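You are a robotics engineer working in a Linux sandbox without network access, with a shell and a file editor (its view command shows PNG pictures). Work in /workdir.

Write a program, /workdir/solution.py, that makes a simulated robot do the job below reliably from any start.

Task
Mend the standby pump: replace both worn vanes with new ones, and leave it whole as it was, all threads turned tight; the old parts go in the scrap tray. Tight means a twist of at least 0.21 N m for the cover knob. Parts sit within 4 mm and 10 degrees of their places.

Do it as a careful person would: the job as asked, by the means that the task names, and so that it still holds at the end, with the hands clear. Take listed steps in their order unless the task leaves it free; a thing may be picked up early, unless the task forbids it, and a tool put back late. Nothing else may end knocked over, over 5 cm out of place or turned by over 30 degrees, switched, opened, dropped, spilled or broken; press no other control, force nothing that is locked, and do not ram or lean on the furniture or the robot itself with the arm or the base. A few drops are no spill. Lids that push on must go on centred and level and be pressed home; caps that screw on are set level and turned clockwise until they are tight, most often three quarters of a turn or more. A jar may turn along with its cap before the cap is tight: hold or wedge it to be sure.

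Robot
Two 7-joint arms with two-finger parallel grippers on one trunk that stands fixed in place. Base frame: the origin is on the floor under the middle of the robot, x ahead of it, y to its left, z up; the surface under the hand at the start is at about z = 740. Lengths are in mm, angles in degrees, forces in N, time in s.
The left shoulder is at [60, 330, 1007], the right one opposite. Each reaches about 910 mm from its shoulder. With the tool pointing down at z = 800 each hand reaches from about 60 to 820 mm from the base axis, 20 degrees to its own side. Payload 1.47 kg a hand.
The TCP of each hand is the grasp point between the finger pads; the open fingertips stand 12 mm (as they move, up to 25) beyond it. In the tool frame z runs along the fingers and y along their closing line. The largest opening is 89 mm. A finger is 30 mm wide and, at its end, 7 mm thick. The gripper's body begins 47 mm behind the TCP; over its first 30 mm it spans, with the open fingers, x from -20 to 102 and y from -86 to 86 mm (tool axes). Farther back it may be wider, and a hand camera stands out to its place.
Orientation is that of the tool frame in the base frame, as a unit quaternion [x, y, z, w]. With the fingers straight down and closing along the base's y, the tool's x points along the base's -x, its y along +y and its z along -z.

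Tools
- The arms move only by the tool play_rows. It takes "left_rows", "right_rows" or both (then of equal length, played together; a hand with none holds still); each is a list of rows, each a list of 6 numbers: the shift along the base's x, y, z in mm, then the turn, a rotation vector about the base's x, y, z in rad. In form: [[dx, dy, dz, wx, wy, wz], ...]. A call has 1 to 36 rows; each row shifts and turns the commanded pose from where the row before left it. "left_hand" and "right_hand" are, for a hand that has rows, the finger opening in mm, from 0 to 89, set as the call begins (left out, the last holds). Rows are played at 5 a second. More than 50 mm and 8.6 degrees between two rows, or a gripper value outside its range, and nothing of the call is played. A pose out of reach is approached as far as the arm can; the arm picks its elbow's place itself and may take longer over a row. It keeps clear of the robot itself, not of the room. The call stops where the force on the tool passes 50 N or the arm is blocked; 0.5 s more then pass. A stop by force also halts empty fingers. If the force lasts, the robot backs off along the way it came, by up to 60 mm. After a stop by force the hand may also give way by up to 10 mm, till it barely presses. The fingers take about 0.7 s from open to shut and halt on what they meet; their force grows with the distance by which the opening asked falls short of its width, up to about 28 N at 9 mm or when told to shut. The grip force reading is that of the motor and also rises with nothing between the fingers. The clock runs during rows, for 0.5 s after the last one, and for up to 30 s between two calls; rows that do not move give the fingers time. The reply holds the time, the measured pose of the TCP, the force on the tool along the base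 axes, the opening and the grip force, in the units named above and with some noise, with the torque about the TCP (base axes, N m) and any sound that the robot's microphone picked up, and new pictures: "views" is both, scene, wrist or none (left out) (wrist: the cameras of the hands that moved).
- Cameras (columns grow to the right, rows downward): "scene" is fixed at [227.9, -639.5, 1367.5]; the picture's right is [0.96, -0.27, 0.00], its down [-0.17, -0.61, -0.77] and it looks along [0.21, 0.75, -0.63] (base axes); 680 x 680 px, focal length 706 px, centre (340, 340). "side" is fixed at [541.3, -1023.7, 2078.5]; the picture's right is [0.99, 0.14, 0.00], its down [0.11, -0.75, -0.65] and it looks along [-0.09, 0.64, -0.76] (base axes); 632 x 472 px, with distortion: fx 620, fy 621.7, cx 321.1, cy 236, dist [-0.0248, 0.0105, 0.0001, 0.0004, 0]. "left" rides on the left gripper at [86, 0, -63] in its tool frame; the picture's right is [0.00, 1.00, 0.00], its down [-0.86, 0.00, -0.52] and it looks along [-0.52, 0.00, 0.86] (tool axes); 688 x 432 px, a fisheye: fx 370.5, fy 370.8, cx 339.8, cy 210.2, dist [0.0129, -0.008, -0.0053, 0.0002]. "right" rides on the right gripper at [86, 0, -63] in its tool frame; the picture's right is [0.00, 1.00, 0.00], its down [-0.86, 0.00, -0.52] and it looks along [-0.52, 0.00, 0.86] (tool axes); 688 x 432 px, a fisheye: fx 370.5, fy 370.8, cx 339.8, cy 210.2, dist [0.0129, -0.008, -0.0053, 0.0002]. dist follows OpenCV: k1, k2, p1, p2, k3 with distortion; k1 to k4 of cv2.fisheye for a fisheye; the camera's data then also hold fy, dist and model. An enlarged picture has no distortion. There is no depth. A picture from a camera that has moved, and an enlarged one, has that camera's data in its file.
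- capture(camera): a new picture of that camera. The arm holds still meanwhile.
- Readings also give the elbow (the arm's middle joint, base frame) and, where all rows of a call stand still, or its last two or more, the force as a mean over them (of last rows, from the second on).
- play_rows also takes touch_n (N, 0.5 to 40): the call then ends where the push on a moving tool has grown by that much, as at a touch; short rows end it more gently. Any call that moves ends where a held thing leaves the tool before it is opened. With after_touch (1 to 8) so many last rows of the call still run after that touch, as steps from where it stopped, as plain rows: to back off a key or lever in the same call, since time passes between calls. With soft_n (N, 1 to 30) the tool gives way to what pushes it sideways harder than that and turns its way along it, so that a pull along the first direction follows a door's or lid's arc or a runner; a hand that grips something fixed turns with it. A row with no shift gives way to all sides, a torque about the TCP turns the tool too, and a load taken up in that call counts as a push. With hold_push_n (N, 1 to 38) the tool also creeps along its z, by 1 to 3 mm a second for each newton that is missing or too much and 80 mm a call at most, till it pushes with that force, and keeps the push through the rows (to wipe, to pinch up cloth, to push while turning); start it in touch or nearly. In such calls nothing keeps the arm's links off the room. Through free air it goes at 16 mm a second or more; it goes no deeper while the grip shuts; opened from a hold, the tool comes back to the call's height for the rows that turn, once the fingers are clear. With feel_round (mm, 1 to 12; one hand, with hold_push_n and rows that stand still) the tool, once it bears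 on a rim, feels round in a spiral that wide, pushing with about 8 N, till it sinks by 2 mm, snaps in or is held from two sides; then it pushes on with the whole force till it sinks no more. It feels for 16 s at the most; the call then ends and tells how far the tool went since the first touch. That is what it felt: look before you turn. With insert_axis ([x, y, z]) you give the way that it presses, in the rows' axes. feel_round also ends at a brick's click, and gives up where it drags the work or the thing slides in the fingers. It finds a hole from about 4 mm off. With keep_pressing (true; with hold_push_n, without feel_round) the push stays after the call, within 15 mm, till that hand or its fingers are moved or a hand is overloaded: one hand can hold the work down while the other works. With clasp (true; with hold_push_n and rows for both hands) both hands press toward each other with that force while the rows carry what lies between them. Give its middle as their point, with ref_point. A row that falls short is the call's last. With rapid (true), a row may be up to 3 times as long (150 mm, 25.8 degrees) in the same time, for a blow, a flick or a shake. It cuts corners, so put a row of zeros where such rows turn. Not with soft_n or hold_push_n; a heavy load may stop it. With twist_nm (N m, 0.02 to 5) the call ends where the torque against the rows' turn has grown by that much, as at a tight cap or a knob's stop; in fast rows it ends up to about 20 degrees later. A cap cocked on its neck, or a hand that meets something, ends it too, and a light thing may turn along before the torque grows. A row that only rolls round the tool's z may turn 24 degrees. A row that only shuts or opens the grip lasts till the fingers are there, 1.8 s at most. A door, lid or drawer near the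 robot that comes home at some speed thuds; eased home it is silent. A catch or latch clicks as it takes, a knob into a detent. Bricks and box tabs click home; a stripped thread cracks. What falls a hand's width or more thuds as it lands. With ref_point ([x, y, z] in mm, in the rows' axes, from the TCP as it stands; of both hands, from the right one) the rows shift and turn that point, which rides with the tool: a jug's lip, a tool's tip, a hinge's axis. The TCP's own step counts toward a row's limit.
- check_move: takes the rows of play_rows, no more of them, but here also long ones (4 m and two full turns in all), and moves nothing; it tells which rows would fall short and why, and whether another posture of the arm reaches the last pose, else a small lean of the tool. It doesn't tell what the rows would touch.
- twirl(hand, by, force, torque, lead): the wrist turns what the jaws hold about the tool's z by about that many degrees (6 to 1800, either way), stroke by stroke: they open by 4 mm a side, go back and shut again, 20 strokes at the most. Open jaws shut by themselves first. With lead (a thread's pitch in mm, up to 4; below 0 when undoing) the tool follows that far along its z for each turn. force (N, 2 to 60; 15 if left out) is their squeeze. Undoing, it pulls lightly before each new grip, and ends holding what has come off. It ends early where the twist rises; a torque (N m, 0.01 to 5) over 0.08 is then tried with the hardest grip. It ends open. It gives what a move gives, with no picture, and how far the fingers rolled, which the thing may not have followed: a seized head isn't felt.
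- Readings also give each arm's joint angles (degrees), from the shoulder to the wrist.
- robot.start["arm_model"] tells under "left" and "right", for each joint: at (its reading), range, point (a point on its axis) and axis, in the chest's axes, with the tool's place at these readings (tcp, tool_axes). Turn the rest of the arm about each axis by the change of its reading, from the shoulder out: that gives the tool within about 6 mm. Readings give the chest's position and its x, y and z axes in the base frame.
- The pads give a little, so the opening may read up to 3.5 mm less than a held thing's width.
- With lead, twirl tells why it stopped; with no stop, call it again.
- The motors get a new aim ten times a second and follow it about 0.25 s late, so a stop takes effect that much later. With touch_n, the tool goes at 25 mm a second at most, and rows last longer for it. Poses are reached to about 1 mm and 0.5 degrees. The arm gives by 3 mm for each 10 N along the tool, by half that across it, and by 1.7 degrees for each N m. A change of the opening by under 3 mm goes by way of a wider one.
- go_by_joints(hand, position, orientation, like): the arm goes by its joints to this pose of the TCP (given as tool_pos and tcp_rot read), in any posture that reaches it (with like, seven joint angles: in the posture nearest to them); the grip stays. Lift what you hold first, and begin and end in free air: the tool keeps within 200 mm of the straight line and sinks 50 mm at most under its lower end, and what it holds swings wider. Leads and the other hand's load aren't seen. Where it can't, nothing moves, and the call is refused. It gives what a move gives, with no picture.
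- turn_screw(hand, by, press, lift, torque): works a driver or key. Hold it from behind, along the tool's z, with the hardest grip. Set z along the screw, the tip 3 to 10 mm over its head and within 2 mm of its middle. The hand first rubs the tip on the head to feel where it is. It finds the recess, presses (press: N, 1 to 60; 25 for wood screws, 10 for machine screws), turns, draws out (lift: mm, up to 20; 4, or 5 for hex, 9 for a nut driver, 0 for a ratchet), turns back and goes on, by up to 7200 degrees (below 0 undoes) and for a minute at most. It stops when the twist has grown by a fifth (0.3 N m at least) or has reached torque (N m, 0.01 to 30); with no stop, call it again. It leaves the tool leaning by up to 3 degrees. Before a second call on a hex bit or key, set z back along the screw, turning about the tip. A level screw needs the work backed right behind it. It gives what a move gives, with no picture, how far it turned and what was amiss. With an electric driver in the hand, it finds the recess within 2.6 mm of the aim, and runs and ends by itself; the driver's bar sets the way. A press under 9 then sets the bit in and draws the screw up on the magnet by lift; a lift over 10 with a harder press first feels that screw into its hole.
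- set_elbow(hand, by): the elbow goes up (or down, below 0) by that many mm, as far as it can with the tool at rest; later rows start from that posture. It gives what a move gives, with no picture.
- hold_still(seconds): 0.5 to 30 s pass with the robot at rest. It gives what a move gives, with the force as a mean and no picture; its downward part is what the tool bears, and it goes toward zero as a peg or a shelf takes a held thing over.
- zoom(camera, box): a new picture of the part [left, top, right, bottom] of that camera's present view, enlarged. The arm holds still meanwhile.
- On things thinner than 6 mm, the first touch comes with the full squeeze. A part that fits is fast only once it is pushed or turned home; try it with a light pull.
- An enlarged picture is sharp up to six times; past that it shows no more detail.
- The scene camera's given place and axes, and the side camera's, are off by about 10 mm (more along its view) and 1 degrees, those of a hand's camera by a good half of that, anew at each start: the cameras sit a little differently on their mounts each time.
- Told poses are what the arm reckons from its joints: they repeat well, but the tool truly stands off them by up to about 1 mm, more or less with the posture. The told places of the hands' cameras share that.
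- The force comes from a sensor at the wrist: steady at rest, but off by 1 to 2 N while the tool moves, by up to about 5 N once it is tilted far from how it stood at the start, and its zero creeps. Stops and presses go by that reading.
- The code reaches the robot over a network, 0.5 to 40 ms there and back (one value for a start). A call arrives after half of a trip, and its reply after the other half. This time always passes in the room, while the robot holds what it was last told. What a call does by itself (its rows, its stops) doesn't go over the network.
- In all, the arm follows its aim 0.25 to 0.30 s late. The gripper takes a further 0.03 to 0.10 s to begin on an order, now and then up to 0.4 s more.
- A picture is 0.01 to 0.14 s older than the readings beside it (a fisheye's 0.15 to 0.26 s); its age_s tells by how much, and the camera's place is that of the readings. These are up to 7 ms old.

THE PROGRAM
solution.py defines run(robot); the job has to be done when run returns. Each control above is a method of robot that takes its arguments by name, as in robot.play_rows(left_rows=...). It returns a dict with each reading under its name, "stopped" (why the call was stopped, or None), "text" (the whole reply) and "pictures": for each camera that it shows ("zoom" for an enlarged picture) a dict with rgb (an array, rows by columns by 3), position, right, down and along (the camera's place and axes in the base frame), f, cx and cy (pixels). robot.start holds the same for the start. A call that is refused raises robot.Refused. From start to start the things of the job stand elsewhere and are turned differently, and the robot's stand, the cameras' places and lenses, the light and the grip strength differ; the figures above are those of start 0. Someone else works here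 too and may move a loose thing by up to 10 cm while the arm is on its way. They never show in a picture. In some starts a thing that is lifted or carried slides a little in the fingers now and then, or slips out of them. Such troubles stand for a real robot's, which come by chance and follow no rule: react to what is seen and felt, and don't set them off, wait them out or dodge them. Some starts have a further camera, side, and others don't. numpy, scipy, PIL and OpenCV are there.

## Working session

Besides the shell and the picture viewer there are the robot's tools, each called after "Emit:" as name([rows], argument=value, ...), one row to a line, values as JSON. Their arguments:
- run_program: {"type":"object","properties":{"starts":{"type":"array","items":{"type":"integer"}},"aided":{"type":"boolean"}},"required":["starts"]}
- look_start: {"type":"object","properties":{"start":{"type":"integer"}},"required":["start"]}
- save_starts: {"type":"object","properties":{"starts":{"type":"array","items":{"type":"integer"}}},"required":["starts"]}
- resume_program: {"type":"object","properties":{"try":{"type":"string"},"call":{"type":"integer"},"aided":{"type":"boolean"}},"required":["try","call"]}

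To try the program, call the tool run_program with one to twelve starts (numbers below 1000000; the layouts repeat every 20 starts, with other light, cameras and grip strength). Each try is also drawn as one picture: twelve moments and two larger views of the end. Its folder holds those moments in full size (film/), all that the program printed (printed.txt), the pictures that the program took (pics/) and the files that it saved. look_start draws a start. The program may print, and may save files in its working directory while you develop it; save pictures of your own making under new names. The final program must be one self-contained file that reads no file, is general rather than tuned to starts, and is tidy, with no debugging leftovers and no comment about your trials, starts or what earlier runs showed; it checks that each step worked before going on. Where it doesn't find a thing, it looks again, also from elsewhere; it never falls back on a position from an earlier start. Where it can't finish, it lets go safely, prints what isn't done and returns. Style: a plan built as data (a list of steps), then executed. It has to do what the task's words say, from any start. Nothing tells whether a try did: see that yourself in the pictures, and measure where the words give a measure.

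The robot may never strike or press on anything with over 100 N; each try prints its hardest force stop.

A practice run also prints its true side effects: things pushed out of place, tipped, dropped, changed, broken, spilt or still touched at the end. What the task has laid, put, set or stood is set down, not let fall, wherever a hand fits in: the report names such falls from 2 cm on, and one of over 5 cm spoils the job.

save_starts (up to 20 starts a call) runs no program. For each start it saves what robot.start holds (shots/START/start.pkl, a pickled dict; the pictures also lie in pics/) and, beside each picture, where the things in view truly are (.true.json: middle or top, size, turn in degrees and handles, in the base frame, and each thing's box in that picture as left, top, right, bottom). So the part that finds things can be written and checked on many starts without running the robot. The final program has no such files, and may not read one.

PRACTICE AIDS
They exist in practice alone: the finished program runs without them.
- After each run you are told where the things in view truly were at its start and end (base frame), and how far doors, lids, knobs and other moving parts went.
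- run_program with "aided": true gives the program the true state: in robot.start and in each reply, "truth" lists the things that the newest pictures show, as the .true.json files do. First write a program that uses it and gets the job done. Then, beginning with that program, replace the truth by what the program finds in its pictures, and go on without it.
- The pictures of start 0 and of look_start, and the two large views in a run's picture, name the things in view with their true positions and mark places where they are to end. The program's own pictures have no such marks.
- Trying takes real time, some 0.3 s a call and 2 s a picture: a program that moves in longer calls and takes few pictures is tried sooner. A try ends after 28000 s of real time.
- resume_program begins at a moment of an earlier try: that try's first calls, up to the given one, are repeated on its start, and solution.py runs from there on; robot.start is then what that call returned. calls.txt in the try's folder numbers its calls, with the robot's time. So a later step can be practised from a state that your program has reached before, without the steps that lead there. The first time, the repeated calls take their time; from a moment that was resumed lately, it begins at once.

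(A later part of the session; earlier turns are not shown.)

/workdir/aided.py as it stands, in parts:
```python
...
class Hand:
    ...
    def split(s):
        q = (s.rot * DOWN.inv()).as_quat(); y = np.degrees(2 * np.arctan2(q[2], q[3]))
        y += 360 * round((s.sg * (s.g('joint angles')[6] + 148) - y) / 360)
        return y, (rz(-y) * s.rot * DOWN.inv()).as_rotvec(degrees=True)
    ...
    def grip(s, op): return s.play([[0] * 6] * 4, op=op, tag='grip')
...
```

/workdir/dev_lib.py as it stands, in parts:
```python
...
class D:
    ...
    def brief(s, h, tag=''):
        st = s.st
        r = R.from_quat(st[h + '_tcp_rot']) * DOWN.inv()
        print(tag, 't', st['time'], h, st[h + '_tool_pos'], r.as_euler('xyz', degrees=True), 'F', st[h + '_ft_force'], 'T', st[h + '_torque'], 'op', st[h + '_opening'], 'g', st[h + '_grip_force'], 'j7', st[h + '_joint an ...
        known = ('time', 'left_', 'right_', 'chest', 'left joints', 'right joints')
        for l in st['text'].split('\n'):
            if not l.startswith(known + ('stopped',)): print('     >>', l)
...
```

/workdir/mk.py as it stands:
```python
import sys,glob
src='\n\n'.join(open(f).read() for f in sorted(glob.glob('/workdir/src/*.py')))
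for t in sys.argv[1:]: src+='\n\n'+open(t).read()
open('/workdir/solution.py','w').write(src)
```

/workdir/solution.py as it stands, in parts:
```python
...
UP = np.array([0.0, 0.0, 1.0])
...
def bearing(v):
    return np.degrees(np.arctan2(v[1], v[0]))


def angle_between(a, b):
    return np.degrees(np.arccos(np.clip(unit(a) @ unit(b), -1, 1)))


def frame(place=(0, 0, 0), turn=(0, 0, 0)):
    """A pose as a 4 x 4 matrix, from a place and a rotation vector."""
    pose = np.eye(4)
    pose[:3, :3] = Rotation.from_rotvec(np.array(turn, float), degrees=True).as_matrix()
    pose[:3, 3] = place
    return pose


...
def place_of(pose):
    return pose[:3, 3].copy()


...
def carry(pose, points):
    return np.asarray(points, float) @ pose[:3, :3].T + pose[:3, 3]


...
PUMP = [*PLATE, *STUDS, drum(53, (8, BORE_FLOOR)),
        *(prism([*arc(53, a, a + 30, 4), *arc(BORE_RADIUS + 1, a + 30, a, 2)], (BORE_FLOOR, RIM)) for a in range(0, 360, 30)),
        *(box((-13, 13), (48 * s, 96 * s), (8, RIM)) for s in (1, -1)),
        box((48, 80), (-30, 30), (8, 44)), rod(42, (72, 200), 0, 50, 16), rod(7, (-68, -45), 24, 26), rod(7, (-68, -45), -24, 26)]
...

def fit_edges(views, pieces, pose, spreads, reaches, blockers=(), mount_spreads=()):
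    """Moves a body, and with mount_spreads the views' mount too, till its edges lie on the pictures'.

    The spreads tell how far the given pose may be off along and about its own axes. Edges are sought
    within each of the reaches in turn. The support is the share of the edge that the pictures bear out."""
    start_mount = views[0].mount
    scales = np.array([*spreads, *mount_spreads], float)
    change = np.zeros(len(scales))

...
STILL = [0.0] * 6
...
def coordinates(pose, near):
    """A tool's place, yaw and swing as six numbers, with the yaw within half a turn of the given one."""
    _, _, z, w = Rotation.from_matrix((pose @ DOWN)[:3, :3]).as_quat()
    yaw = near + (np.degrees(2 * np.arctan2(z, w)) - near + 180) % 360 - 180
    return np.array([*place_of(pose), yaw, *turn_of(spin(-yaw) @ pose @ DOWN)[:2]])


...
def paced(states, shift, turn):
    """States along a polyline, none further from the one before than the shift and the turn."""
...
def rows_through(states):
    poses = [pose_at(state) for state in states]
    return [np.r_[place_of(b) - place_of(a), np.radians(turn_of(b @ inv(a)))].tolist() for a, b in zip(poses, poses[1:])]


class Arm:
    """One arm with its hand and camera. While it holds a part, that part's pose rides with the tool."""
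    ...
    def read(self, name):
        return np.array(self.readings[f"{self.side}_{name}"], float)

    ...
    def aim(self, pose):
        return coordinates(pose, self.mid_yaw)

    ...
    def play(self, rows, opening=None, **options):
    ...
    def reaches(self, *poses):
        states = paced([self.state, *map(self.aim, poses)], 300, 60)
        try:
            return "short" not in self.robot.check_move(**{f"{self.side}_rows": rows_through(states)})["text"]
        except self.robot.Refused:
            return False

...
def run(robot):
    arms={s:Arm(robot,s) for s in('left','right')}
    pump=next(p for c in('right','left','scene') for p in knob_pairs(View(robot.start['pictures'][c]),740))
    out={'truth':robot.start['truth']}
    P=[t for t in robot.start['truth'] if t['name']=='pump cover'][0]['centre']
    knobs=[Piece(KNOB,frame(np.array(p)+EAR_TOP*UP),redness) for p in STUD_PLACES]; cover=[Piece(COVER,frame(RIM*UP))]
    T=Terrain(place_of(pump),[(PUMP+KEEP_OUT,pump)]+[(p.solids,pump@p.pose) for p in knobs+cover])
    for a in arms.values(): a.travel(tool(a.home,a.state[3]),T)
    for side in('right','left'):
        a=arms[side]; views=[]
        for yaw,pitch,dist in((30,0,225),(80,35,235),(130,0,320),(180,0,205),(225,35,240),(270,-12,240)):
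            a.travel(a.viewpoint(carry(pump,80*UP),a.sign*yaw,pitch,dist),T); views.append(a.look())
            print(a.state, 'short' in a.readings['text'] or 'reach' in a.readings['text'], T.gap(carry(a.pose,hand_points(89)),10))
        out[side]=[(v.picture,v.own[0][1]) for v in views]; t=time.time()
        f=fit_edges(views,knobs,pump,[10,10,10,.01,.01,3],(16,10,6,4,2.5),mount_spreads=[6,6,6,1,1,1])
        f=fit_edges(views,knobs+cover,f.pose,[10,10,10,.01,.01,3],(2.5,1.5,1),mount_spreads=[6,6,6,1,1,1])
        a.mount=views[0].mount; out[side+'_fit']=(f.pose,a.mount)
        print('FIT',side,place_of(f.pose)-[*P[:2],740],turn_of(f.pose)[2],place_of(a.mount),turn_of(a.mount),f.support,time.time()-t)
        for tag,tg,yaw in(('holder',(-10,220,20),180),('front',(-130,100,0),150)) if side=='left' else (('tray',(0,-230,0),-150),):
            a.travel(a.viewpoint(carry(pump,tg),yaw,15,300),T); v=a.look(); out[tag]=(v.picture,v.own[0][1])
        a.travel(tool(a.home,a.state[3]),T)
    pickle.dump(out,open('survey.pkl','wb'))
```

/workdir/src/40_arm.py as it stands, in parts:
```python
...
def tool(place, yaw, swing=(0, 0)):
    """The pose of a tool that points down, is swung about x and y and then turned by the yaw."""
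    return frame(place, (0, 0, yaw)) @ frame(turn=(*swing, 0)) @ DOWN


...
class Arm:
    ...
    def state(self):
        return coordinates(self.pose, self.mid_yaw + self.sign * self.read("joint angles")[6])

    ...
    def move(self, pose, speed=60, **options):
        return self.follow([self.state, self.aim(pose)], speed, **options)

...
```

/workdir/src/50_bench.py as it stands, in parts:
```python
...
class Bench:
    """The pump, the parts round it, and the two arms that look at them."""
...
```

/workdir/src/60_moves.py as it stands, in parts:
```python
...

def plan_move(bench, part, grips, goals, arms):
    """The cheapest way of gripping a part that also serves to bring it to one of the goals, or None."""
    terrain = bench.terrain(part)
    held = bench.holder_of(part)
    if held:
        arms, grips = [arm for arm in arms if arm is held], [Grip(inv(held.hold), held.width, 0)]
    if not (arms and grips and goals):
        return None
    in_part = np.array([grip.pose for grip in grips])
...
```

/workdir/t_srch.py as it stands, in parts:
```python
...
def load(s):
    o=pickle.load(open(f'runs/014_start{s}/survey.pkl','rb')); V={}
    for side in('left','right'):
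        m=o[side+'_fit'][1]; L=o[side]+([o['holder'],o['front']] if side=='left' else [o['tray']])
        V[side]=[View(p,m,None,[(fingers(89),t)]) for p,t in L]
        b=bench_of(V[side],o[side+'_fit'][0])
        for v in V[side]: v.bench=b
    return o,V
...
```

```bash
# ---------------------------------------------------------------- the plan

Step = namedtuple("Step", "text action arguments", defaults=((),))

PLAN = [
    Step("find the pump and calibrate the hand cameras on it", find_pump),
    Step("find the scrap tray", find_thing, ("tray", TRAY_KIND)),
    Step("find the vane holder", find_thing, ("holder", HOLDER_KIND)),
    Step("find the new vanes", find_new_vanes),
    Step("unscrew the left knob", unscrew, ("left knob",)),
    Step("set the left knob aside", set_aside, ("left knob", (70, 150, 0))),
    Step("unscrew the right knob", unscrew, ("right knob",)),
    Step("set the right knob aside", set_aside, ("right knob", (-70, -150, 0))),
    Step("set the cover aside", set_aside, ("cover", (-145, 0, 0))),
    Step("find the worn vanes", inspect_rotor),
    Step("lay the first worn vane in the scrap tray", scrap, ("first worn vane",)),
    Step("lay the second worn vane in the scrap tray", scrap, ("second worn vane",)),
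    Step("fit the first new vane", fit_vane, ("first new vane",)),
    Step("fit the second new vane", fit_vane, ("second new vane",)),
    Step("check the four vanes", check_rotor),
    Step("put the cover back", fit_cover),
    Step("screw the left knob tight", tighten, ("left knob",)),
    Step("screw the right knob tight", tighten, ("right knob",)),
    Step("check the scrap tray", check_tray),
    Step("take the hands clear", clear_hands),
]
TRIES = 8


def attempt(bench, step):
    """Carries out a step, again and again if need be; tells whether it worked."""
    for _ in range(TRIES):
        try:
            step.action(bench, *step.arguments)
            return True
        except (Trouble, bench.robot.Refused) as trouble:
            print(f"trouble while trying to {step.text}: {trouble}")
    return False


def run(robot):
    bench = Bench(robot)
    for index, step in enumerate(PLAN):
        if not attempt(bench, step):
            attempt(bench, PLAN[-1])
            print("Not done:", "; ".join(left.text for left in PLAN[index:-1] or [step]))
            return
    print("The pump is mended.")
EOF
python3 - <<'EOF'
def sub(f,a,b):
    s=open(f).read(); assert a in s,(f,a); open(f,'w').write(s.replace(a,b))
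a='/workdir/src/40_arm.py'
sub(a,'''    def reaches(self, *poses):''','''    def unload(self, away, by):
        """Draws back from a touch till the tool no longer presses, and that much further."""
        self.play([STILL] * 2)
        self.move(frame((by + GIVE * max(self.force @ away - self.free_force @ away, 0)) * away) @ self.pose, 15)

    def points(self, opening=None):
        """Points on the hand and its load, in the tool's frame."""
        points = [hand_points(self.opening)] + [hand_points(opening or self.opening)] * bool(opening)
        return np.vstack(points + ([carry(self.hold, self.load.kind.skin)] if self.load else []))

    def reaches(self, *poses):''')
sub(a,'''        points = hand_points(self.opening)
        if opening is not None:
            points = np.vstack([points, hand_points(opening)])
''','''        points = self.points(opening)
''')
sub(a,'''        if self.load:
            points = np.vstack([points, carry(self.hold, self.load.kind.skin)])
''','')
sub(a,'''        return bool(self.move(pose, speed, touch_n=force))''','''        self.free_force = self.force
        return bool(self.move(pose, speed, touch_n=force))''')
sub(a,'''    @property
    def opening(self):''','''    @property
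    def force(self):
        return self.read("ft_force")

    @property
    def opening(self):''')
sub(a,'CARRY_GAP = 11\n','CARRY_GAP = 11\nGIVE = 0.1\n')
sub(a,'''        self.load, self.hold, self.width = None, None, 0.0
''','''        self.load, self.hold, self.width, self.free_force = None, None, 0.0, self.force
''')
sub(a,'''        self.first_pose, self.first_view = self.pose, View(robot.start["pictures"][side])
''','''        self.first_pose, self.first_view, self.first_views = self.pose, View(robot.start["pictures"][side]), []
''')
m='/workdir/src/20_model.py'
sub(m,'''@functools.lru_cache(None)
def hand_points''','''@functools.lru_cache(None)
def skin_of_fingers(opening):
    return skin(fingers(opening), 4)


@functools.lru_cache(None)
def hand_points''')
sub(m,'skin(fingers(opening), 4), skin(body','skin_of_fingers(opening), skin(body')
sub(m,'KNOB = [','BENCH_HEIGHT = 740\nKNOB = [')
sub('/workdir/src/30_vision.py','SURE, LIKELY = 0.7, 0.42','SURE, LIKELY, FAINT = 0.7, 0.42, 0.25')
EOF
grep -n -i -E "touch|STOP" runs/010_start1/printed.txt | cut -c1-250 | head -12; head -30 runs/010_start1/calls.txt | cut -c1-150
```

```text
22:twirl    t 195.8 l [419.9  92.7 865.2] yaw 269.8 [0.2 0.3] F [-0.1, 0.0, 0.4] op 31.2 j7 124.0 STOP it has come off its thread and is still held
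30:rel      t 206.4 l [299.4 159.6 791.3] yaw 150.3 [-0.3  0.1] F [-0.2, 0.8, 1.5] op 31.2 j7 6.7 STOP stopped in row 10 (left hand): the force on the tool changed by as much as was asked; the commanded pose now l
47:twirl    t 398.1 l [420.1 -72.1 869.2] yaw 270.3 [-0.1  0.1] F [0.0, 0.3, 0.6] op 31.5 j7 135.8 STOP it has come off its thread and is still held
55:rel      t 408.7 l [300.2 260.  795.1] yaw 149.8 [-0.2 -0.2] F [0.1, 0.3, 2.3] op 31.5 j7 8.2 STOP stopped in row 9 (left hand): the force on the tool changed by as much as was asked; the commanded pose now li
71:rel      t 434.4 l [530.  240.1 805.5] yaw 180.3 [0.  0.3] F [0.8, 0.1, -1.3] op 27.9 j7 -0.1 STOP stopped in row 11 (left hand): the force on the tool changed by as much as was asked; the commanded pose now l
93:rel      t 462.3 l [ 387.5 -215.9  790.5] yaw 100.2 [19.8 -0.1] F [0.2, -0.1, 1.1] op 4.8 j7 -38.0 STOP stopped in row 10 (left hand): the force on the tool changed by as much as was asked; the commanded pose now l
109:rel      t 485.9 l [ 390.1 -257.5  790. ] yaw 99.9 [19.9  0.2] F [0.2, 0.2, 1.8] op 4.8 j7 -33.1 STOP stopped in row 11 (left hand): the force on the tool changed by as much as was asked; the commanded pose now l
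127:rel      t 516.4 l [450.9  35.8 821.8] yaw 45.3 [0.  0.1] F [0.3, 0.4, 1.7] op 4.8 j7 -110.9 STOP stopped in row 20 (left hand): the force on the tool changed by as much as was asked; the commanded pose now l
141:go       t 537.1 l [390.1  34.7 910.3] yaw 135.0 [-0.   0.1] F [-0.1, 0.2, 1.7] op 0.0 j7 -2.5 STOP stopped in row 7 (left hand): the held thing left the tool; the commanded pose is now the measured one
1 2.4 s play_rows
2 3.4 s play_rows
3 5.7 s play_rows
4 5.7 s capture
5 7.9 s play_rows
6 7.9 s capture
7 10.0 s play_rows
8 10.0 s capture
9 12.6 s play_rows
10 12.6 s capture
11 15.2 s play_rows
12 15.2 s capture
13 17.3 s play_rows
14 17.3 s capture
15 19.5 s play_rows
16 19.5 s capture
17 22.7 s play_rows
18 22.7 s capture
19 26.4 s play_rows
20 27.6 s play_rows
21 28.5 s play_rows
22 29.5 s play_rows
23 31.6 s play_rows
24 83.6 s twirl
25 88.8 s play_rows
26 140.8 s twirl
27 145.9 s play_rows
28 195.8 s twirl
29 197.9 s play_rows
30 197.9 s capture
```

```bash
cd /workdir && grep -h -o "the commanded pose now l.*" runs/00*/printed.txt | sort | uniq -c | sort -rn | head -5; cat > x/dev.py <<'EOF'
# dev harness (never part of the final program)
import pickle, time, os, traceback, json
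np.set_printoptions(precision=1, suppress=True, linewidth=220)
CFG = json.load(open('/workdir/x/cfg.json')) if os.path.exists('/workdir/x/cfg.json') else {}
_log = open('log.txt', 'w'); D = dict(n=0, truth=[], pic=0, views=[])
def log(*a): print(*a, file=_log, flush=True)
KINDS = dict(KNOB_KIND=KNOB_KIND, COVER_KIND=COVER_KIND, NEW_VANE=NEW_VANE, WORN_VANE=WORN_VANE, HOLDER_KIND=HOLDER_KIND, TRAY_KIND=TRAY_KIND, ROTOR_KIND=ROTOR_KIND)
TN = dict(KNOB_KIND='cover knob', COVER_KIND='pump cover', NEW_VANE='carbon vane', WORN_VANE='worn vane', TRAY_KIND='scrap tray')
def kname(k): return next(n for n, v in KINDS.items() if v is k)
def versus(kind, pose):
    if pose is None: return 'none'
    c = carry(pose, kind.middle); s = f'at {c} tilt {angle_between(pose[:3,2],UP):.1f} yaw {bearing(pose[:,0]):.1f}'
    ts = [t for t in D['truth'] if t['name'] == TN.get(kname(kind)) and 'centre' in t]
    if ts:
        t = min(ts, key=lambda t: norm(c - t['centre'])); s += f" | err {c - t['centre']} true tilt {t['tilt']} yaw {t['yaw']}"
    return s
class Proxy:
    def __init__(s, robot): s._r = robot; s.start = robot.start; s.Refused = robot.Refused; D['truth'] = robot.start.get('truth', [])
    def __getattr__(s, name):
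        def f(**kw):
            try: r = getattr(s._r, name)(**kw)
            except s._r.Refused as e: log('   REFUSED', name, e); raise
            D['n'] += 1
            if r.get('truth'): D['truth'] = r['truth']
            if name in ('check_move',):
                if 'short' in r['text']: log('   check_move:', r['text'][:150].replace('\n', ' '))
                return r
            if name in ('capture', 'zoom'): return r
            side = kw.get('hand') or ('left' if 'left_rows' in kw else 'right')
            if side + '_tool_pos' not in r: return r
            P = frame(r[side + '_tool_pos'], Rotation.from_quat(r[side + '_tcp_rot']).as_rotvec(degrees=True))
            o = {k: v for k, v in kw.items() if not k.endswith('rows') and k != 'hand'}
            extra = [l for l in r['text'].split('\n') if not l.startswith(('time', 'left', 'right', 'chest', 'stopped', 'strokes'))]
            log(f"  #{D['n']} t{r['time']} {name if name!='play_rows' else len(kw[side+'_rows'])} {side[0]} {coordinates(P, 150 if side=='left' else -150)} F{np.array(r[side+'_ft_force'])} op{r[side+'_opening']}", o or '', r['stopped'] or '', *extra)
            return r
        return f
def _wrap(name, show):
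    f = globals()[name]
    def g(*a, **k):
        t = time.time(); D['depth'] = D.get('depth', 0) + 1
        try: r = f(*a, **k)
        finally: D['depth'] -= 1
        if D['depth'] == 0: log(f'   {name}', show(r, *a, **k), f'({time.time()-t:.1f}s)')
        return r
    globals()[name] = g
def _fit(r, kind, *a, **k):
    if CFG.get('keep', True):
        vs = next(x for x in a if isinstance(x, list) and x and isinstance(x[0], View)); bodies = next((x for x in a if isinstance(x, list) and x and isinstance(x[0], tuple)), [])
        ids = []
        for v in vs:
            if not hasattr(v, 'id'):
                v.id = D['pic'] = D['pic'] + 1
                pickle.dump((v.picture, v.mount, v.bench, v.own[0][1], v.opening, D['truth']), open(f'view{v.id}.pkl', 'wb'))
            ids.append(v.id)
        D['fit'] = D.get('fit', 0) + 1
        names = {id(PUMP): 'PUMP', **{id(k_.shell): n for n, k_ in KINDS.items()}}
        pickle.dump(dict(kind=kname(kind), pose=r.pose, views=ids, first=a[0] if isinstance(a[0], np.ndarray) else None, bodies=[(names[id(s)], p) for s, p in bodies], truth=D['truth'], support=r.support), open(f"fit{D['fit']}.pkl", 'wb'))
    return f"[{D.get('fit')}] {kname(kind)} sup {r.support:.2f} " + versus(kind, r.pose)
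for n in ('refit', 'polish', 'search'): _wrap(n, _fit)
_wrap('fit_edges', lambda r, views, pieces, pose, *a, **k: f'sup {r.support:.2f} at {place_of(r.pose)} yaw {bearing(r.pose[:,0]):.2f} moved {place_of(r.pose)-place_of(pose)} mount {place_of(views[0].mount)}')
_wrap('plan_move', lambda r, bench, part, grips, goals, arms: f'{part.name} {len(grips)}x{len(goals)} -> ' + ('NONE' if r is None else f'{r.arm.side} w{r.grip.width:.0f} o{r.opening} c{r.grip.cost:.0f} pick {r.arm.aim(part.pose@r.grip.pose)} place {r.arm.aim(r.goal@r.grip.pose)}'))
_look = Arm.look
def look(s, points=None):
    v = _look(s, points); v.opening = s.opening; return v
Arm.look = look
_follow = Arm.follow
def follow(s, states, speed, **o):
    """deliberate drops: cfg drops = {part name: [fraction of the carry, ...]}"""
    plan = D['drops'].get(s.load.name) if s.load and speed == 80 else None
    if plan:
        f = plan.pop(0)
        if f is not None:
            rows = rows_through(paced(states, speed / 5, 8)); k = int(f * len(rows)); log('   DELIBERATE DROP', s.load.name, f)
            if k: s.play(rows[:k])
            s.play(rows[k:k + 2] + [STILL] * 2, round(s.width + 12)); s.play([STILL] * 4, 0); s.play([STILL] * 2, 0)
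            return ''
    return _follow(s, states, speed, **o)
Arm.follow = follow
def save(bench, i):
    pickle.dump(dict(n=D['n'], step=i, pump=bench.pump, parts=[(p.name, kname(p.kind), p.seats, p.pose, p.known) for p in bench.parts.values()],
        arms=[dict(mount=a.mount, bench=a.bench, load=a.load and a.load.name, hold=a.hold, width=a.width, home=a.home, first_pose=a.first_pose, pic=a.first_view.picture) for a in bench.arms]), open(f'state{i}.pkl', 'wb'))
def run(robot):
    robot = Proxy(robot); first = 0; D['drops'] = {k: list(v) for k, v in CFG.get('drops', {}).items()}
    if CFG.get('random_drops'):
        rnd = np.random.default_rng(int(abs(np.sum(robot.start['pictures']['left']['rgb'], dtype=np.int64))) if robot.start.get('pictures') else None)
        for n, p in CFG['random_drops'].items():
            D['drops'][n] = [float(rnd.random()) if rnd.random() < q else None for q in p]
        log('DROPS', D['drops'])
    if CFG.get('resume'):
        S = pickle.load(open(CFG['resume'], 'rb')); first = S['step']; D['n'] = S['n']
        robot.start = dict(robot._r.hold_still(seconds=0.5)); D['n'] += 1; robot.start['pictures'] = {s: a['pic'] for s, a in zip(('left', 'right'), S['arms'])}
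    bench = Bench(robot)
    if CFG.get('resume'):
        bench.pump = S['pump']
        for n, k, seats, pose, known in S['parts']:
            p = bench.add(n, KINDS[k], seats); p.pose, p.known = pose, known
        for a, d in zip(bench.arms, S['arms']):
            a.mount, a.bench, a.hold, a.width, a.home, a.first_pose = (d[k] for k in ('mount', 'bench', 'hold', 'width', 'home', 'first_pose')); a.load = d['load'] and bench.parts[d['load']]
    t0 = time.time()
    for i, step in enumerate(PLAN):
        if i < first or i in CFG.get('skip', []): continue
        save(bench, i); log(f"STEP {i} {step.text}  call {D['n']} real {time.time()-t0:.0f}s")
        if i >= CFG.get('until', 99): break
        for k in range(CFG.get('tries', TRIES)):
            try: step.action(bench, *step.arguments); break
            except (Trouble, robot.Refused) as e: log('TROUBLE', e); print('trouble', step.text, e)
            except Exception: log(traceback.format_exc()); print(traceback.format_exc()); return
        else:
            save(bench, 100 + i); log('FAILED', step.text, 'call', D['n']); print('FAILED', step.text); return
    log('DONE', time.time() - t0); print('done')
EOF
cat > cfg.py <<'EOF'
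import sys,json,subprocess
cfg=eval('dict('+(sys.argv[1] if len(sys.argv)>1 else '')+')')
subprocess.run(['python3','/workdir/mk.py','/workdir/x/dev.py'])
s=open('/workdir/solution.py').read()
import re
s=re.sub(r"CFG = json.load.*",lambda m:'CFG = '+repr(cfg),s); open('/workdir/solution.py','w').write(s)
compile(s,'s','exec')
if cfg.get('resume'):
    import pickle; print('resume at call',pickle.load(open(cfg['resume'],'rb'))['n'])
EOF
python3 cfg.py "tries=2,until=6"; python3 -c "
exec(open('/workdir/solution.py').read().replace(\"open('log.txt', 'w')\",'None'))"; python3 -m pyflakes solution.py 2>&1 | head
```

```text
     18 the commanded pose now lies on the row's line, as far along as the tool got
python3.13: No module named pyflakes
```

Emit:
run_program(starts=[0], aided=true)

```text
start 0: the program ran to its end; ended at 339 s after 104 calls; force stops 0; side effects: none; picture: runs/015_start0/film.png
truly, at the start (base frame, mm): pump cover middle [420.0, 10.0, 821.0], turned -90.0 degrees; carbon vane middle [410.0, 260.0, 762.0], turned 0.0 degrees; carbon vane middle [410.0, 200.0, 762.0], turned 0.0 degrees; cover knob middle [420.0, 92.0, 824.0], turned -90.0 degrees; cover knob middle [420.0, -72.0, 824.0], turned -90.0 degrees; scrap tray top [296.0, -188.0, 744.0], turned -91.0 degrees; scrap tray middle [296.0, -188.0, 752.0], turned -91.0 degrees; leaflet middle [734.0, -35.0, 873.0], turned -90.0 degrees; loupe middle [390.0, -425.0, 749.0], turned -90.0 degrees; tin middle [300.0, -420.0, 749.0], turned -115.0 degrees
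truly, at the end (base frame, mm): pump cover middle [420.0, 10.0, 821.0], turned -90.0 degrees; carbon vane middle [410.0, 260.0, 762.0], turned 0.0 degrees; carbon vane middle [410.0, 200.0, 762.0], turned 0.0 degrees; cover knob middle [489.0, 160.0, 762.0], turned 90.0 degrees; cover knob middle [420.0, -72.0, 824.0], turned -90.0 degrees; scrap tray top [296.0, -188.0, 744.0], turned -91.0 degrees; leaflet middle [734.0, -35.0, 873.0], turned -90.0 degrees; tin middle [300.0, -420.0, 749.0], turned -115.0 degrees; loupe middle [390.0, -425.0, 749.0], turned -90.0 degrees; scrap tray middle [296.0, -188.0, 752.0], turned -91.0 degrees; tin middle [480.0, -415.0, 749.0], turned -81.0 degrees
done
```

```bash
cd /workdir
ls runs/015_start0 | head -50 | tr '\n' ' '; cut -c1-230 runs/015_start0/log.txt
```

```text
calls.txt film film.png fit1.pkl fit2.pkl fit3.pkl fit4.pkl fit5.pkl fit6.pkl fit7.pkl fit8.pkl fit9.pkl log.txt pics printed.txt solution.py state0.pkl state1.pkl state2.pkl state3.pkl state4.pkl state5.pkl state6.pkl view1.pkl view10.pkl view11.pkl view12.pkl view13.pkl view14.pkl view15.pkl view16.pkl view17.pkl view18.pkl view19.pkl view2.pkl view20.pkl view21.pkl view3.pkl view4.pkl view5.pkl view6.pkl view7.pkl view8.pkl view9.pkl STEP 0 find the pump and calibrate the hand cameras on it  call 0 real 0s
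  #5 t3.5 12 l [ 280.   469.5 1059.4    0.1    0.    -0. ] F[ 0.6  0.2 -0.1] op88.8  
  #6 t6.5 12 r [406.5  20.8 960.8 -30.3  -0.    0. ] F[ 0.2 -0.1 -0.1] op88.8  
  #8 t9.6 13 r [428.5 -57.6 950.8 -79.9  -0.1  35. ] F[ 0.5 -0.2 -0.3] op88.8  
  #10 t13.3 16 r [ 448.2   55.3 1046.8 -129.9    0.4    0.2] F[ 0.2 -0.2 -0.2] op88.8  
  #12 t16.3 12 r [ 416.9   15.9  943.  -179.9   -0.1   -0.3] F[ 0.1  0.  -0.1] op88.8  
  #14 t19.4 13 r [ 362.2   67.8  956.8 -225.2   -0.    35.2] F[-0.2  0.   0.1] op88.8  
  #16 t22.8 14 r [ 416.1  -32.1  966.7 -269.8    0.1  -12.1] F[ 0.2 -0.2  0. ] op88.8  
   fit_edges sup 0.80 at [419.6  10.1 738.9] yaw -0.45 moved [ 4.  -5.7 -1.1] mount [ 6.   1.4 15.6] (0.6s)
   fit_edges sup 0.54 at [419.8  10.3 739.2] yaw -0.13 moved [0.2 0.2 0.3] mount [ 6.   1.7 15.8] (0.6s)
  #18 t28.7 20 r [ 280.  -470.7 1099.4 -269.8   -0.2    0. ] F[ 0.1 -0.1 -0.2] op88.8  
  #19 t33.3 20 l [411.4   4.9 960.3  29.8   0.   -0. ] F[ 0.4 -0.2 -0.2] op88.8  
  #21 t36.4 13 l [433.1  83.3 952.1  80.    0.3  34.7] F[ 0.8 -0.2  0.2] op88.8  
  #23 t40.2 16 l [ 452.   -29.  1045.6  130.2   -0.1    0.3] F[ 0.3 -0.1 -0.2] op88.8  
  #25 t43.1 12 l [422.   11.2 943.4 179.7   0.1  -0.2] F[ 0.9 -0.1  0.4] op88.8  
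  #27 t46.3 13 l [366.7 -42.8 955.7 225.2  -0.1  35.1] F[ 1.2  0.1 -0.5] op88.8  
  #29 t49.6 14 l [419.5  59.8 967.2 270.2   0.1 -12. ] F[ 0.7 -0.3  0.5] op88.8  
   fit_edges sup 0.77 at [420.4   9.4 737.4] yaw 0.72 moved [ 0.6 -0.8 -1.8] mount [-2.3 -0.3 -8.1] (0.6s)
   fit_edges sup 0.53 at [420.5   9.3 737.4] yaw 0.58 moved [ 0.1 -0.1  0.1] mount [-2.5 -0.5 -7.8] (0.6s)
STEP 1 find the scrap tray  call 30 real 78s
   search [1] TRAY_KIND sup 0.43 at [ 296.7 -192.1  749.9] tilt 0.0 yaw 88.8 | err [ 0.7 -4.1 -2.1] true tilt 0 yaw -91.0 (8.2s)
  #32 t62.0 11 l [ 300.2 -151.3  906.   265.    -0.1   -8.1] F[ 0.8 -0.1  0.1] op88.8  
  #35 t66.0 17 l [ 332.8 -212.1  906.3  150.     0.1   -7.8] F[ 0.2 -0.2 -0.1] op88.8  
  #38 t70.0 17 l [ 262.6 -216.4  906.3   34.9   -0.1   -8. ] F[ 0.6 -0.6 -0.1] op88.8  
   polish [2] TRAY_KIND sup 0.51 at [ 295.5 -188.9  750. ] tilt 0.0 yaw 89.9 | err [-0.5 -0.9 -2. ] true tilt 0 yaw -91.0 (0.3s)
STEP 2 find the vane holder  call 39 real 108s
   search [3] HOLDER_KIND sup 0.55 at [408.4 230.1 745.4] tilt 0.0 yaw 0.6 (9.6s)
  #41 t84.1 16 l [385.2 213.  880.3  35.   -0.1  -8. ] F[ 1.  -0.2 -0.1] op88.8  
  #44 t88.0 17 l [433.2 216.2 882.5 150.3   0.1  -7.9] F[ 0.4  0.1 -0.2] op88.8  
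  #47 t92.0 17 l [410.4 258.3 880.7 264.8  -0.   -8. ] F[ 0.6 -0.4 -0.2] op88.8  
   polish [4] HOLDER_KIND sup 0.55 at [410.9 229.1 745.4] tilt 0.0 yaw 0.6 (0.2s)
STEP 3 find the new vanes  call 48 real 138s
  #50 t93.9 5 l [411.1 197.8 849.4 265.2   0.3  -8.1] F[ 0.5  0.  -0.1] op88.8  
  #53 t97.9 17 l [409.9 198.8 850.4 149.8  -0.2  -7.8] F[ 0.4 -0.4 -0.1] op88.8  
  #56 t101.8 17 l [412.2 200.7 849.   35.1  -0.1  -7.9] F[0.9 0.  0. ] op88.8  
   polish [5] NEW_VANE sup 0.74 at [410.2 199.7 759.4] tilt 0.0 yaw 0.1 | err [ 0.2 -0.3 -2.6] true tilt 0 yaw 0.0 (0.3s)
  #59 t103.7 4 l [412.9 259.7 849.6  35.    0.1  -8.3] F[ 0.9 -0.3  0.1] op88.8  
  #62 t107.7 17 l [409.8 259.6 849.1 150.   -0.1  -7.9] F[0.4 0.2 0.1] op88.8  
  #65 t111.7 17 l [410.  258.2 849.9 264.9   0.   -8. ] F[ 0.7 -0.3  0. ] op88.8  
   polish [6] NEW_VANE sup 0.76 at [410.3 259.6 759.4] tilt 0.0 yaw 0.3 | err [ 0.3 -0.4 -2.6] true tilt 0 yaw 0.0 (0.2s)
STEP 4 unscrew the left knob  call 66 real 164s
  #67 t118.3 28 l [418.7  91.4 887.3  80.2   0.4  -0.3] F[0.7 0.1 0.1] op48.0 {'left_hand': 48} 
   refit [7] KNOB_KIND sup 0.65 at [420.3  91.9 821.6] tilt 0.1 yaw 0.3 | err [ 0.3 -0.1 -2.4] true tilt 0 yaw -90.0 (0.1s)
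  #69 t119.7 3 l [420.8  92.  887.4  79.6  -0.2   0.3] F[ 0.6 -0.2 -0.2] op48.0  
  #70 t120.8 3 l [420.8  92.  887.4  79.6  -0.2   0.3] F[ 0.8 -0.2  0. ] op48.0  
  #71 t121.9 3 l [420.1  91.8 887.5  80.    0.3  -0.1] F[ 1.   0.  -0.2] op48.0  
  #72 t124.6 11 l [420.   91.9 851.8  80.    0.3  -0.1] F[ 0.5 -0.1  0.2] op48.0 {'touch_n': 3} 
  #73 t125.7 3 l [419.9  92.  851.8  79.4  -0.2  -0.1] F[ 0.8 -0.3  0. ] op48.0  
  #74 t126.8 3 l [419.7  91.1 852.   80.   -0.1   0.4] F[0.6 0.1 0.2] op48.0  
  #75 t127.9 3 l [419.7  91.  852.   79.9  -0.2  -0.1] F[ 0.7 -0.1 -0.2] op48.0  
  #76 t180.4 twirl l [420.1  91.  854.3 260.   -0.5  -0. ] F[ 0.9  0.  -0.1] op47.2 {'by': -720, 'lead': np.float64(-1.25), 'force': 25}  fingers rolled: -720.0
  #77 t185.9 25 l [420.1  91.  854.1  79.8  -0.2  -0.1] F[ 0.6 -0.1 -0.2] op47.2  
  #78 t187.1 3 l [419.4  91.9 854.3  80.2   0.1   0.2] F[ 1.  -0.6 -0.1] op47.2  
  #79 t188.2 3 l [419.2  90.6 854.1  80.    0.2   0.3] F[ 1.  -0.6 -0.4] op47.2  
  #80 t240.3 twirl l [419.9  91.5 857.8 260.2  -0.1  -0.7] F[ 0.7 -0.5 -0.3] op47.2 {'by': -720, 'lead': np.float64(-1.25), 'force': 25}  fingers rolled: -720.0
  #81 t245.8 25 l [419.7  91.5 857.7  79.9   0.2   0.3] F[ 0.4 -0.4 -0.5] op47.2  
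  #82 t246.9 3 l [420.1  90.9 857.8  80.   -0.2  -0.1] F[ 0.9 -0.2 -0.3] op47.2  
  #83 t248.1 3 l [419.5  92.3 858.   80.   -0.2  -0.1] F[ 1.  -0.5 -0.2] op47.2  
  #84 t300.8 twirl l [420.4  92.6 860.7 260.3  -0.4  -0.3] F[ 0.5 -0.3  0. ] op47.2 {'by': -720, 'lead': np.float64(-1.25), 'force': 25}  fingers rolled: -720.0
  #85 t306.3 25 l [420.3  90.  860.7  80.3  -0.1  -0.3] F[ 0.6 -0.2 -0.2] op47.2  
  #86 t307.4 3 l [419.4  91.6 860.9  79.9  -0.    0.2] F[ 0.6 -0.7 -0.1] op47.2  
  #87 t308.6 3 l [419.4  91.5 860.8  79.8  -0.    0.2] F[ 0.5 -0.6 -0.1] op47.2  
  #88 t318.2 twirl l [420.   91.8 865.7 299.9  -0.1  -0.1] F[ 0.8 -0.1 -0.3] op32.0 {'by': -720, 'lead': np.float64(-1.25), 'force': 25} it has come off its thread and is still held fingers rolled: -220.0
  #89 t320.3 7 l [420.   92.2 889.5 299.9  -0.1  -0.1] F[ 0.5 -0.2 -0.8] op32.0 {'touch_n': 12} 
STEP 5 set the left knob aside  call 89 real 406s
  #91 t324.3 17 l [498.  215.3 973.8 260.2  -0.1  -0.1] F[ 0.8  0.1 -0.9] op32.0  
   plan_move left knob 24x12 -> left w32 o47 c0 pick [498.  215.3 973.8 260.2  -0.1  -0.1] place [489.  160.  789.5 260.   -0.   -0. ] (0.6s)
  #94 t328.8 17 l [489.2 159.5 801.  260.2  -0.1  -0.1] F[ 0.6  0.  -0.9] op32.0  
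   refit [8] KNOB_KIND sup 0.54 at [489.3 159.5 770.6] tilt 0.3 yaw -179.2 | err [ 0.3  0.5 -1.4] true tilt 0 yaw 90.0 (0.1s)
  #96 t330.1 3 l [488.3 159.9 801.2 259.7  -0.1  -0.1] F[ 0.7 -0.2 -0.8] op32.0  
  #97 t331.2 3 l [489.  160.3 800.5 260.2   0.3  -0.7] F[ 0.7  0.  -0.4] op32.0  
  #98 t332.3 3 l [489.1 160.3 800.4 259.7  -0.2  -0.6] F[ 0.5  0.  -0.7] op32.0  
  #99 t333.9 8 l [489.3 160.4 791.1 259.7  -0.1   0.1] F[ 0.7 -0.1 -0.2] op32.0 {'touch_n': 3} stopped in row 6 (left hand): the force on the tool changed by as much as was asked; the commanded pose now lies on the row's line, as 
  #100 t334.9 2 l [489.3 160.3 791.1 260.2  -0.2  -0. ] F[ 0.7 -0.1 -0.3] op32.0  
  #101 t336.0 3 l [489.3 160.3 791.1 260.2  -0.2  -0. ] F[ 0.6  0.  -0.3] op32.0  
  #102 t337.5 4 l [489.3 160.3 791.1 260.2  -0.2  -0. ] F[ 0.6  0.  -0.2] op47.2 {'left_hand': 47} 
  #103 t339.0 5 l [488.5 160.5 827.2 260.2  -0.2  -0. ] F[ 0.8 -0.1 -0.6] op47.2  
   refit [9] KNOB_KIND sup 0.67 at [489.4 160.1 760.9] tilt 0.5 yaw -179.4 | err [ 0.4  0.1 -1.1] true tilt 0 yaw 90.0 (0.1s)
STEP 6 unscrew the right knob  call 104 real 438s
DONE 437.9208655357361
```

```bash
cd /workdir && cat > x/scatter.py <<'EOF'
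import pickle
def run(robot):
    a=Arm(robot,'left'); a.move(tool((430,60,950),170),150); out=[]
    cmd=np.zeros(3); s0=a.state
    def go(d,n=1,**k):
        nonlocal cmd
        a.play([[*(np.array(d)/n),0,0,0]]*n+[STILL]*2,**k); cmd=cmd+d; out.append(np.r_[cmd,a.state-s0-np.r_[cmd,0,0,0],a.read('joint angles')])
    for i in range(14): go((0.2,0,0))
    for i in range(14): go((-0.2,0,0))
    for i in range(20): go((0,0,-1.5))
    go((0,0,30),4)
    for i in range(3): go((0,0,-30),10,touch_n=4); go((0,0,30),4)
    np.savetxt('log.txt',out,'%6.1f')
EOF
python3 mk.py x/scatter.py
```

```text
(no output)
```

Emit:
run_program(starts=[0], aided=true)

```text
start 0: the program ran to its end; ended at 74 s after 56 calls; force stops 0; side effects: none; picture: runs/016_start0/film.png
truly, at the start (base frame, mm): pump cover middle [420.0, 10.0, 821.0], turned -90.0 degrees; carbon vane middle [410.0, 260.0, 762.0], turned 0.0 degrees; carbon vane middle [410.0, 200.0, 762.0], turned 0.0 degrees; cover knob middle [420.0, 92.0, 824.0], turned -90.0 degrees; cover knob middle [420.0, -72.0, 824.0], turned -90.0 degrees; scrap tray top [296.0, -188.0, 744.0], turned -91.0 degrees; scrap tray middle [296.0, -188.0, 752.0], turned -91.0 degrees; leaflet middle [734.0, -35.0, 873.0], turned -90.0 degrees; loupe middle [390.0, -425.0, 749.0], turned -90.0 degrees; tin middle [300.0, -420.0, 749.0], turned -115.0 degrees
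truly, at the end (base frame, mm): pump cover middle [420.0, 10.0, 821.0], turned -90.0 degrees; carbon vane middle [410.0, 260.0, 762.0], turned 0.0 degrees; carbon vane middle [410.0, 200.0, 762.0], turned 0.0 degrees; cover knob middle [420.0, 92.0, 824.0], turned -90.0 degrees; cover knob middle [420.0, -72.0, 824.0], turned -90.0 degrees; scrap tray top [296.0, -188.0, 744.0], turned -91.0 degrees; leaflet middle [734.0, -35.0, 873.0], turned -90.0 degrees; scrap tray middle [296.0, -188.0, 752.0], turned -91.0 degrees; loupe middle [390.0, -425.0, 749.0], turned -90.0 degrees; tin middle [300.0, -420.0, 749.0], turned -115.0 degrees
```

```bash
cd /workdir && cat $(ls -d runs/* | tail -1)/log.txt
```

```text
   0.2    0.0    0.0   -0.2    0.1    0.0    0.0    0.0    0.0   30.3   -0.9    5.7  121.0    0.3   60.0   25.8
   0.4    0.0    0.0   -0.4    0.1    0.0    0.0    0.0    0.0   30.3   -0.9    5.7  121.0    0.3   60.0   25.8
   0.6    0.0    0.0    0.4    0.0    0.0    0.0    0.0    0.0   30.3   -0.7    5.7  120.8    0.3   60.1   25.8
   0.8    0.0    0.0    0.1    0.0    0.0    0.0    0.0    0.0   30.3   -0.7    5.7  120.8    0.3   60.1   25.8
   1.0    0.0    0.0   -0.1    0.0    0.0    0.0    0.0    0.0   30.3   -0.7    5.7  120.8    0.3   60.1   25.8
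   1.2    0.0    0.0   -0.3    0.0    0.0    0.0    0.0    0.0   30.3   -0.7    5.7  120.8    0.3   60.1   25.8
   1.4    0.0    0.0   -0.5    0.0    0.0    0.0    0.0    0.0   30.3   -0.7    5.7  120.8    0.3   60.1   25.8
   1.6    0.0    0.0    0.3   -0.5   -0.1    0.0    0.0    0.0   30.3   -0.6    5.7  120.6    0.3   60.1   25.8
   1.8    0.0    0.0    0.1   -0.5   -0.1    0.0    0.0    0.0   30.3   -0.6    5.7  120.6    0.3   60.1   25.8
   2.0    0.0    0.0   -0.1   -0.5   -0.1    0.0    0.0    0.0   30.3   -0.6    5.7  120.6    0.3   60.1   25.8
   2.2    0.0    0.0   -0.2    0.7   -0.1    0.0    0.0    0.0   30.2   -0.6    5.6  120.7    0.3   60.1   25.6
   2.4    0.0    0.0   -0.4    0.7   -0.1    0.0    0.0    0.0   30.2   -0.6    5.6  120.7    0.3   60.1   25.6
   2.6    0.0    0.0    0.3    0.4    0.0    0.0    0.0    0.0   30.2   -0.4    5.6  120.5    0.3   60.1   25.6
   2.8    0.0    0.0    0.1    0.4    0.0    0.0    0.0    0.0   30.2   -0.5    5.6  120.5    0.3   60.1   25.6
   2.6    0.0    0.0    0.3    0.4    0.0    0.0    0.0    0.0   30.2   -0.5    5.6  120.5    0.3   60.1   25.6
   2.4    0.0    0.0    0.5    0.4    0.0    0.0    0.0    0.0   30.2   -0.5    5.6  120.5    0.3   60.1   25.6
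   2.2    0.0    0.0   -0.0    0.7   -0.1    0.0    0.0    0.0   30.2   -0.6    5.6  120.7    0.3   60.1   25.6
   2.0    0.0    0.0    0.3    0.7   -0.1    0.0    0.0    0.0   30.2   -0.6    5.6  120.7    0.3   60.1   25.6
   1.8    0.0    0.0    0.5    0.7   -0.1    0.0    0.0    0.0   30.2   -0.6    5.6  120.7    0.3   60.1   25.6
   1.6    0.0    0.0    0.7    0.7   -0.1    0.0    0.0    0.0   30.2   -0.6    5.6  120.7    0.3   60.1   25.6
   1.4    0.0    0.0    0.9    0.7   -0.1    0.0    0.0    0.0   30.2   -0.6    5.6  120.7    0.3   60.1   25.6
   1.2    0.0    0.0   -0.2    0.1    0.0    0.0    0.0    0.0   30.3   -0.7    5.7  120.8    0.3   60.1   25.8
   1.0    0.0    0.0    0.0    0.1    0.0    0.0    0.0    0.0   30.3   -0.7    5.7  120.8    0.3   60.1   25.8
   0.8    0.0    0.0    0.2    0.1    0.0    0.0    0.0    0.0   30.3   -0.7    5.7  120.8    0.3   60.1   25.8
   0.6    0.0    0.0    0.4    0.1    0.0    0.0    0.0    0.0   30.3   -0.7    5.7  120.8    0.3   60.1   25.8
   0.4    0.0    0.0    0.6    0.1    0.0    0.0    0.0    0.0   30.3   -0.7    5.7  120.8    0.3   60.1   25.8
   0.2    0.0    0.0    0.8    0.1    0.0    0.0    0.0    0.0   30.3   -0.7    5.7  120.8    0.3   60.1   25.8
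   0.0    0.0    0.0   -0.1    0.2   -0.1    0.0    0.0    0.0   30.3   -0.9    5.7  121.0    0.3   60.0   25.8
   0.0    0.0   -1.5   -0.0    0.0    0.3    0.0    0.0    0.0   30.3   -0.8    5.7  121.0    0.3   59.9   25.8
   0.0    0.0   -3.0    0.3    0.2   -0.1    0.0    0.0    0.0   30.3   -0.7    5.7  121.3    0.3   59.5   25.8
   0.0    0.0   -4.5    0.1    0.1    0.2    0.0    0.0    0.0   30.3   -0.6    5.7  121.4    0.3   59.4   25.8
   0.0    0.0   -6.0    0.3    0.3   -0.4    0.0    0.0    0.0   30.3   -0.5    5.7  121.6    0.3   59.0   25.8
   0.0    0.0   -7.5   -0.0    0.4    0.4    0.0    0.0    0.0   30.3   -0.4    5.7  121.7    0.3   58.9   25.8
   0.0    0.0   -9.0    0.2    0.2    0.8    0.0    0.0    0.0   30.3   -0.4    5.7  121.8    0.3   58.7   25.8
   0.0    0.0  -10.5    0.4    0.4   -0.2    0.0    0.0    0.0   30.3   -0.2    5.8  122.0    0.2   58.3   25.9
   0.0    0.0  -12.0    0.1    0.1    0.3    0.0    0.0    0.0   30.3   -0.1    5.8  122.1    0.2   58.2   25.9
   0.0    0.0  -13.5    0.3    0.2    0.0    0.0    0.0    0.0   30.3    0.0    5.8  122.3    0.2   57.8   25.9
   0.0    0.0  -15.0    0.1    0.3    0.2    0.0    0.0    0.0   30.3    0.1    5.8  122.4    0.2   57.7   25.9
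   0.0    0.0  -16.5    0.3    0.2   -0.1    0.0    0.0    0.0   30.2    0.2    5.8  122.6    0.2   57.3   25.9
   0.0    0.0  -18.0    0.2    0.4    0.4    0.0    0.0    0.0   30.2    0.3    5.8  122.7    0.2   57.2   25.9
   0.0    0.0  -19.5    0.2    0.3   -0.2    0.0    0.0    0.0   30.2    0.4    5.8  122.9    0.2   56.9   25.9
   0.0    0.0  -21.0    0.1    0.3    0.1    0.0    0.0    0.0   30.2    0.5    5.8  123.0    0.2   56.7   25.9
   0.0    0.0  -22.5    0.3    0.4    0.7    0.0    0.0    0.0   30.2    0.5    5.8  123.1    0.2   56.5   25.9
   0.0    0.0  -24.0    0.5    0.0   -0.2    0.0    0.0    0.0   30.2    0.7    5.8  123.2    0.1   56.2   25.9
   0.0    0.0  -25.5    0.6    0.1    0.5    0.0    0.0    0.0   30.2    0.8    5.8  123.3    0.1   56.0   25.9
   0.0    0.0  -27.0    0.2    0.4    0.4    0.0    0.0    0.0   30.2    0.9    5.8  123.6    0.1   55.7   25.9
   0.0    0.0  -28.5   -0.1    0.5   -0.5    0.0    0.0    0.0   30.2    1.0    5.8  123.7    0.1   55.4   25.9
   0.0    0.0  -30.0    0.2    0.4    0.3    0.0    0.0    0.0   30.2    1.1    5.8  123.8    0.1   55.2   25.9
   0.0    0.0    0.0   -0.1    0.7    0.1    0.0    0.0    0.0   30.1   -1.0    5.9  121.0    0.3   60.1   25.8
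   0.0    0.0  -30.0    0.5    0.8    0.5    0.0    0.0    0.0   30.0    1.1    6.0  123.8    0.1   55.3   25.9
   0.0    0.0    0.0   -0.0    0.1    0.4    0.0    0.0    0.0   29.9   -0.9    6.1  120.9    0.3   60.1   25.8
   0.0    0.0  -30.0   -0.3    0.5    0.1    0.0    0.0    0.0   29.8    1.1    6.3  123.9    0.1   55.2   26.0
   0.0    0.0    0.0   -0.3    0.2    0.1    0.0    0.0    0.0   29.6   -0.9    6.4  121.0    0.3   60.1   25.8
   0.0    0.0  -30.0    0.3    0.2    0.3    0.0    0.0    0.0   29.6    1.2    6.5  123.8    0.1   55.2   26.0
   0.0    0.0    0.0   -0.4    0.2    0.2    0.0    0.0    0.0   29.5   -0.9    6.6  121.0    0.3   60.1   25.8
```

```bash
cd /workdir && cat > x/scatter.py <<'EOF'
def run(robot):
    a=Arm(robot,'left'); out=[]; cmd=a.state.copy()
    def go(d,n=1,**k):
        nonlocal cmd
        a.play(rows_through([cmd+np.array(d)*t for t in np.linspace(0,1,n+1)])+[STILL]*2,**k); cmd=cmd+d; out.append(np.r_[cmd,a.state-cmd,a.read('joint angles')])
    go((0,-100,-100,150,0,0),22)
    for i in range(9): go((0,0,0,.15,0,0))
    for i in range(8): go((0,0,-3,.15,0,0))
    for i in range(8): go((0,0,3,0,.15,0))
    r=np.random.default_rng(0)
    for i in range(10): go(r.normal(0,2,6))
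    for i in range(8): go(r.normal(0,1,6)*(20,20,10,30,2,2),12)
    np.savetxt('log.txt',out,'%7.2f')
EOF
python3 mk.py x/scatter.py
```

```text
(no output)
```

Emit:
run_program(starts=[0], aided=true)

```text
start 0: the program ran to its end; ended at 73 s after 44 calls; force stops 0; side effects: none; picture: runs/017_start0/film.png
truly, at the start (base frame, mm): pump cover middle [420.0, 10.0, 821.0], turned -90.0 degrees; carbon vane middle [410.0, 260.0, 762.0], turned 0.0 degrees; carbon vane middle [410.0, 200.0, 762.0], turned 0.0 degrees; cover knob middle [420.0, 92.0, 824.0], turned -90.0 degrees; cover knob middle [420.0, -72.0, 824.0], turned -90.0 degrees; scrap tray top [296.0, -188.0, 744.0], turned -91.0 degrees; scrap tray middle [296.0, -188.0, 752.0], turned -91.0 degrees; leaflet middle [734.0, -35.0, 873.0], turned -90.0 degrees; loupe middle [390.0, -425.0, 749.0], turned -90.0 degrees; tin middle [300.0, -420.0, 749.0], turned -115.0 degrees
truly, at the end (base frame, mm): pump cover middle [420.0, 10.0, 821.0], turned -90.0 degrees; carbon vane middle [410.0, 260.0, 762.0], turned 0.0 degrees; carbon vane middle [410.0, 200.0, 762.0], turned 0.0 degrees; cover knob middle [420.0, 92.0, 824.0], turned -90.0 degrees; cover knob middle [420.0, -72.0, 824.0], turned -90.0 degrees; scrap tray top [296.0, -188.0, 744.0], turned -91.0 degrees; scrap tray middle [296.0, -188.0, 752.0], turned -91.0 degrees; leaflet middle [734.0, -35.0, 873.0], turned -90.0 degrees; loupe middle [390.0, -425.0, 749.0], turned -90.0 degrees; tin middle [300.0, -420.0, 749.0], turned -115.0 degrees
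```

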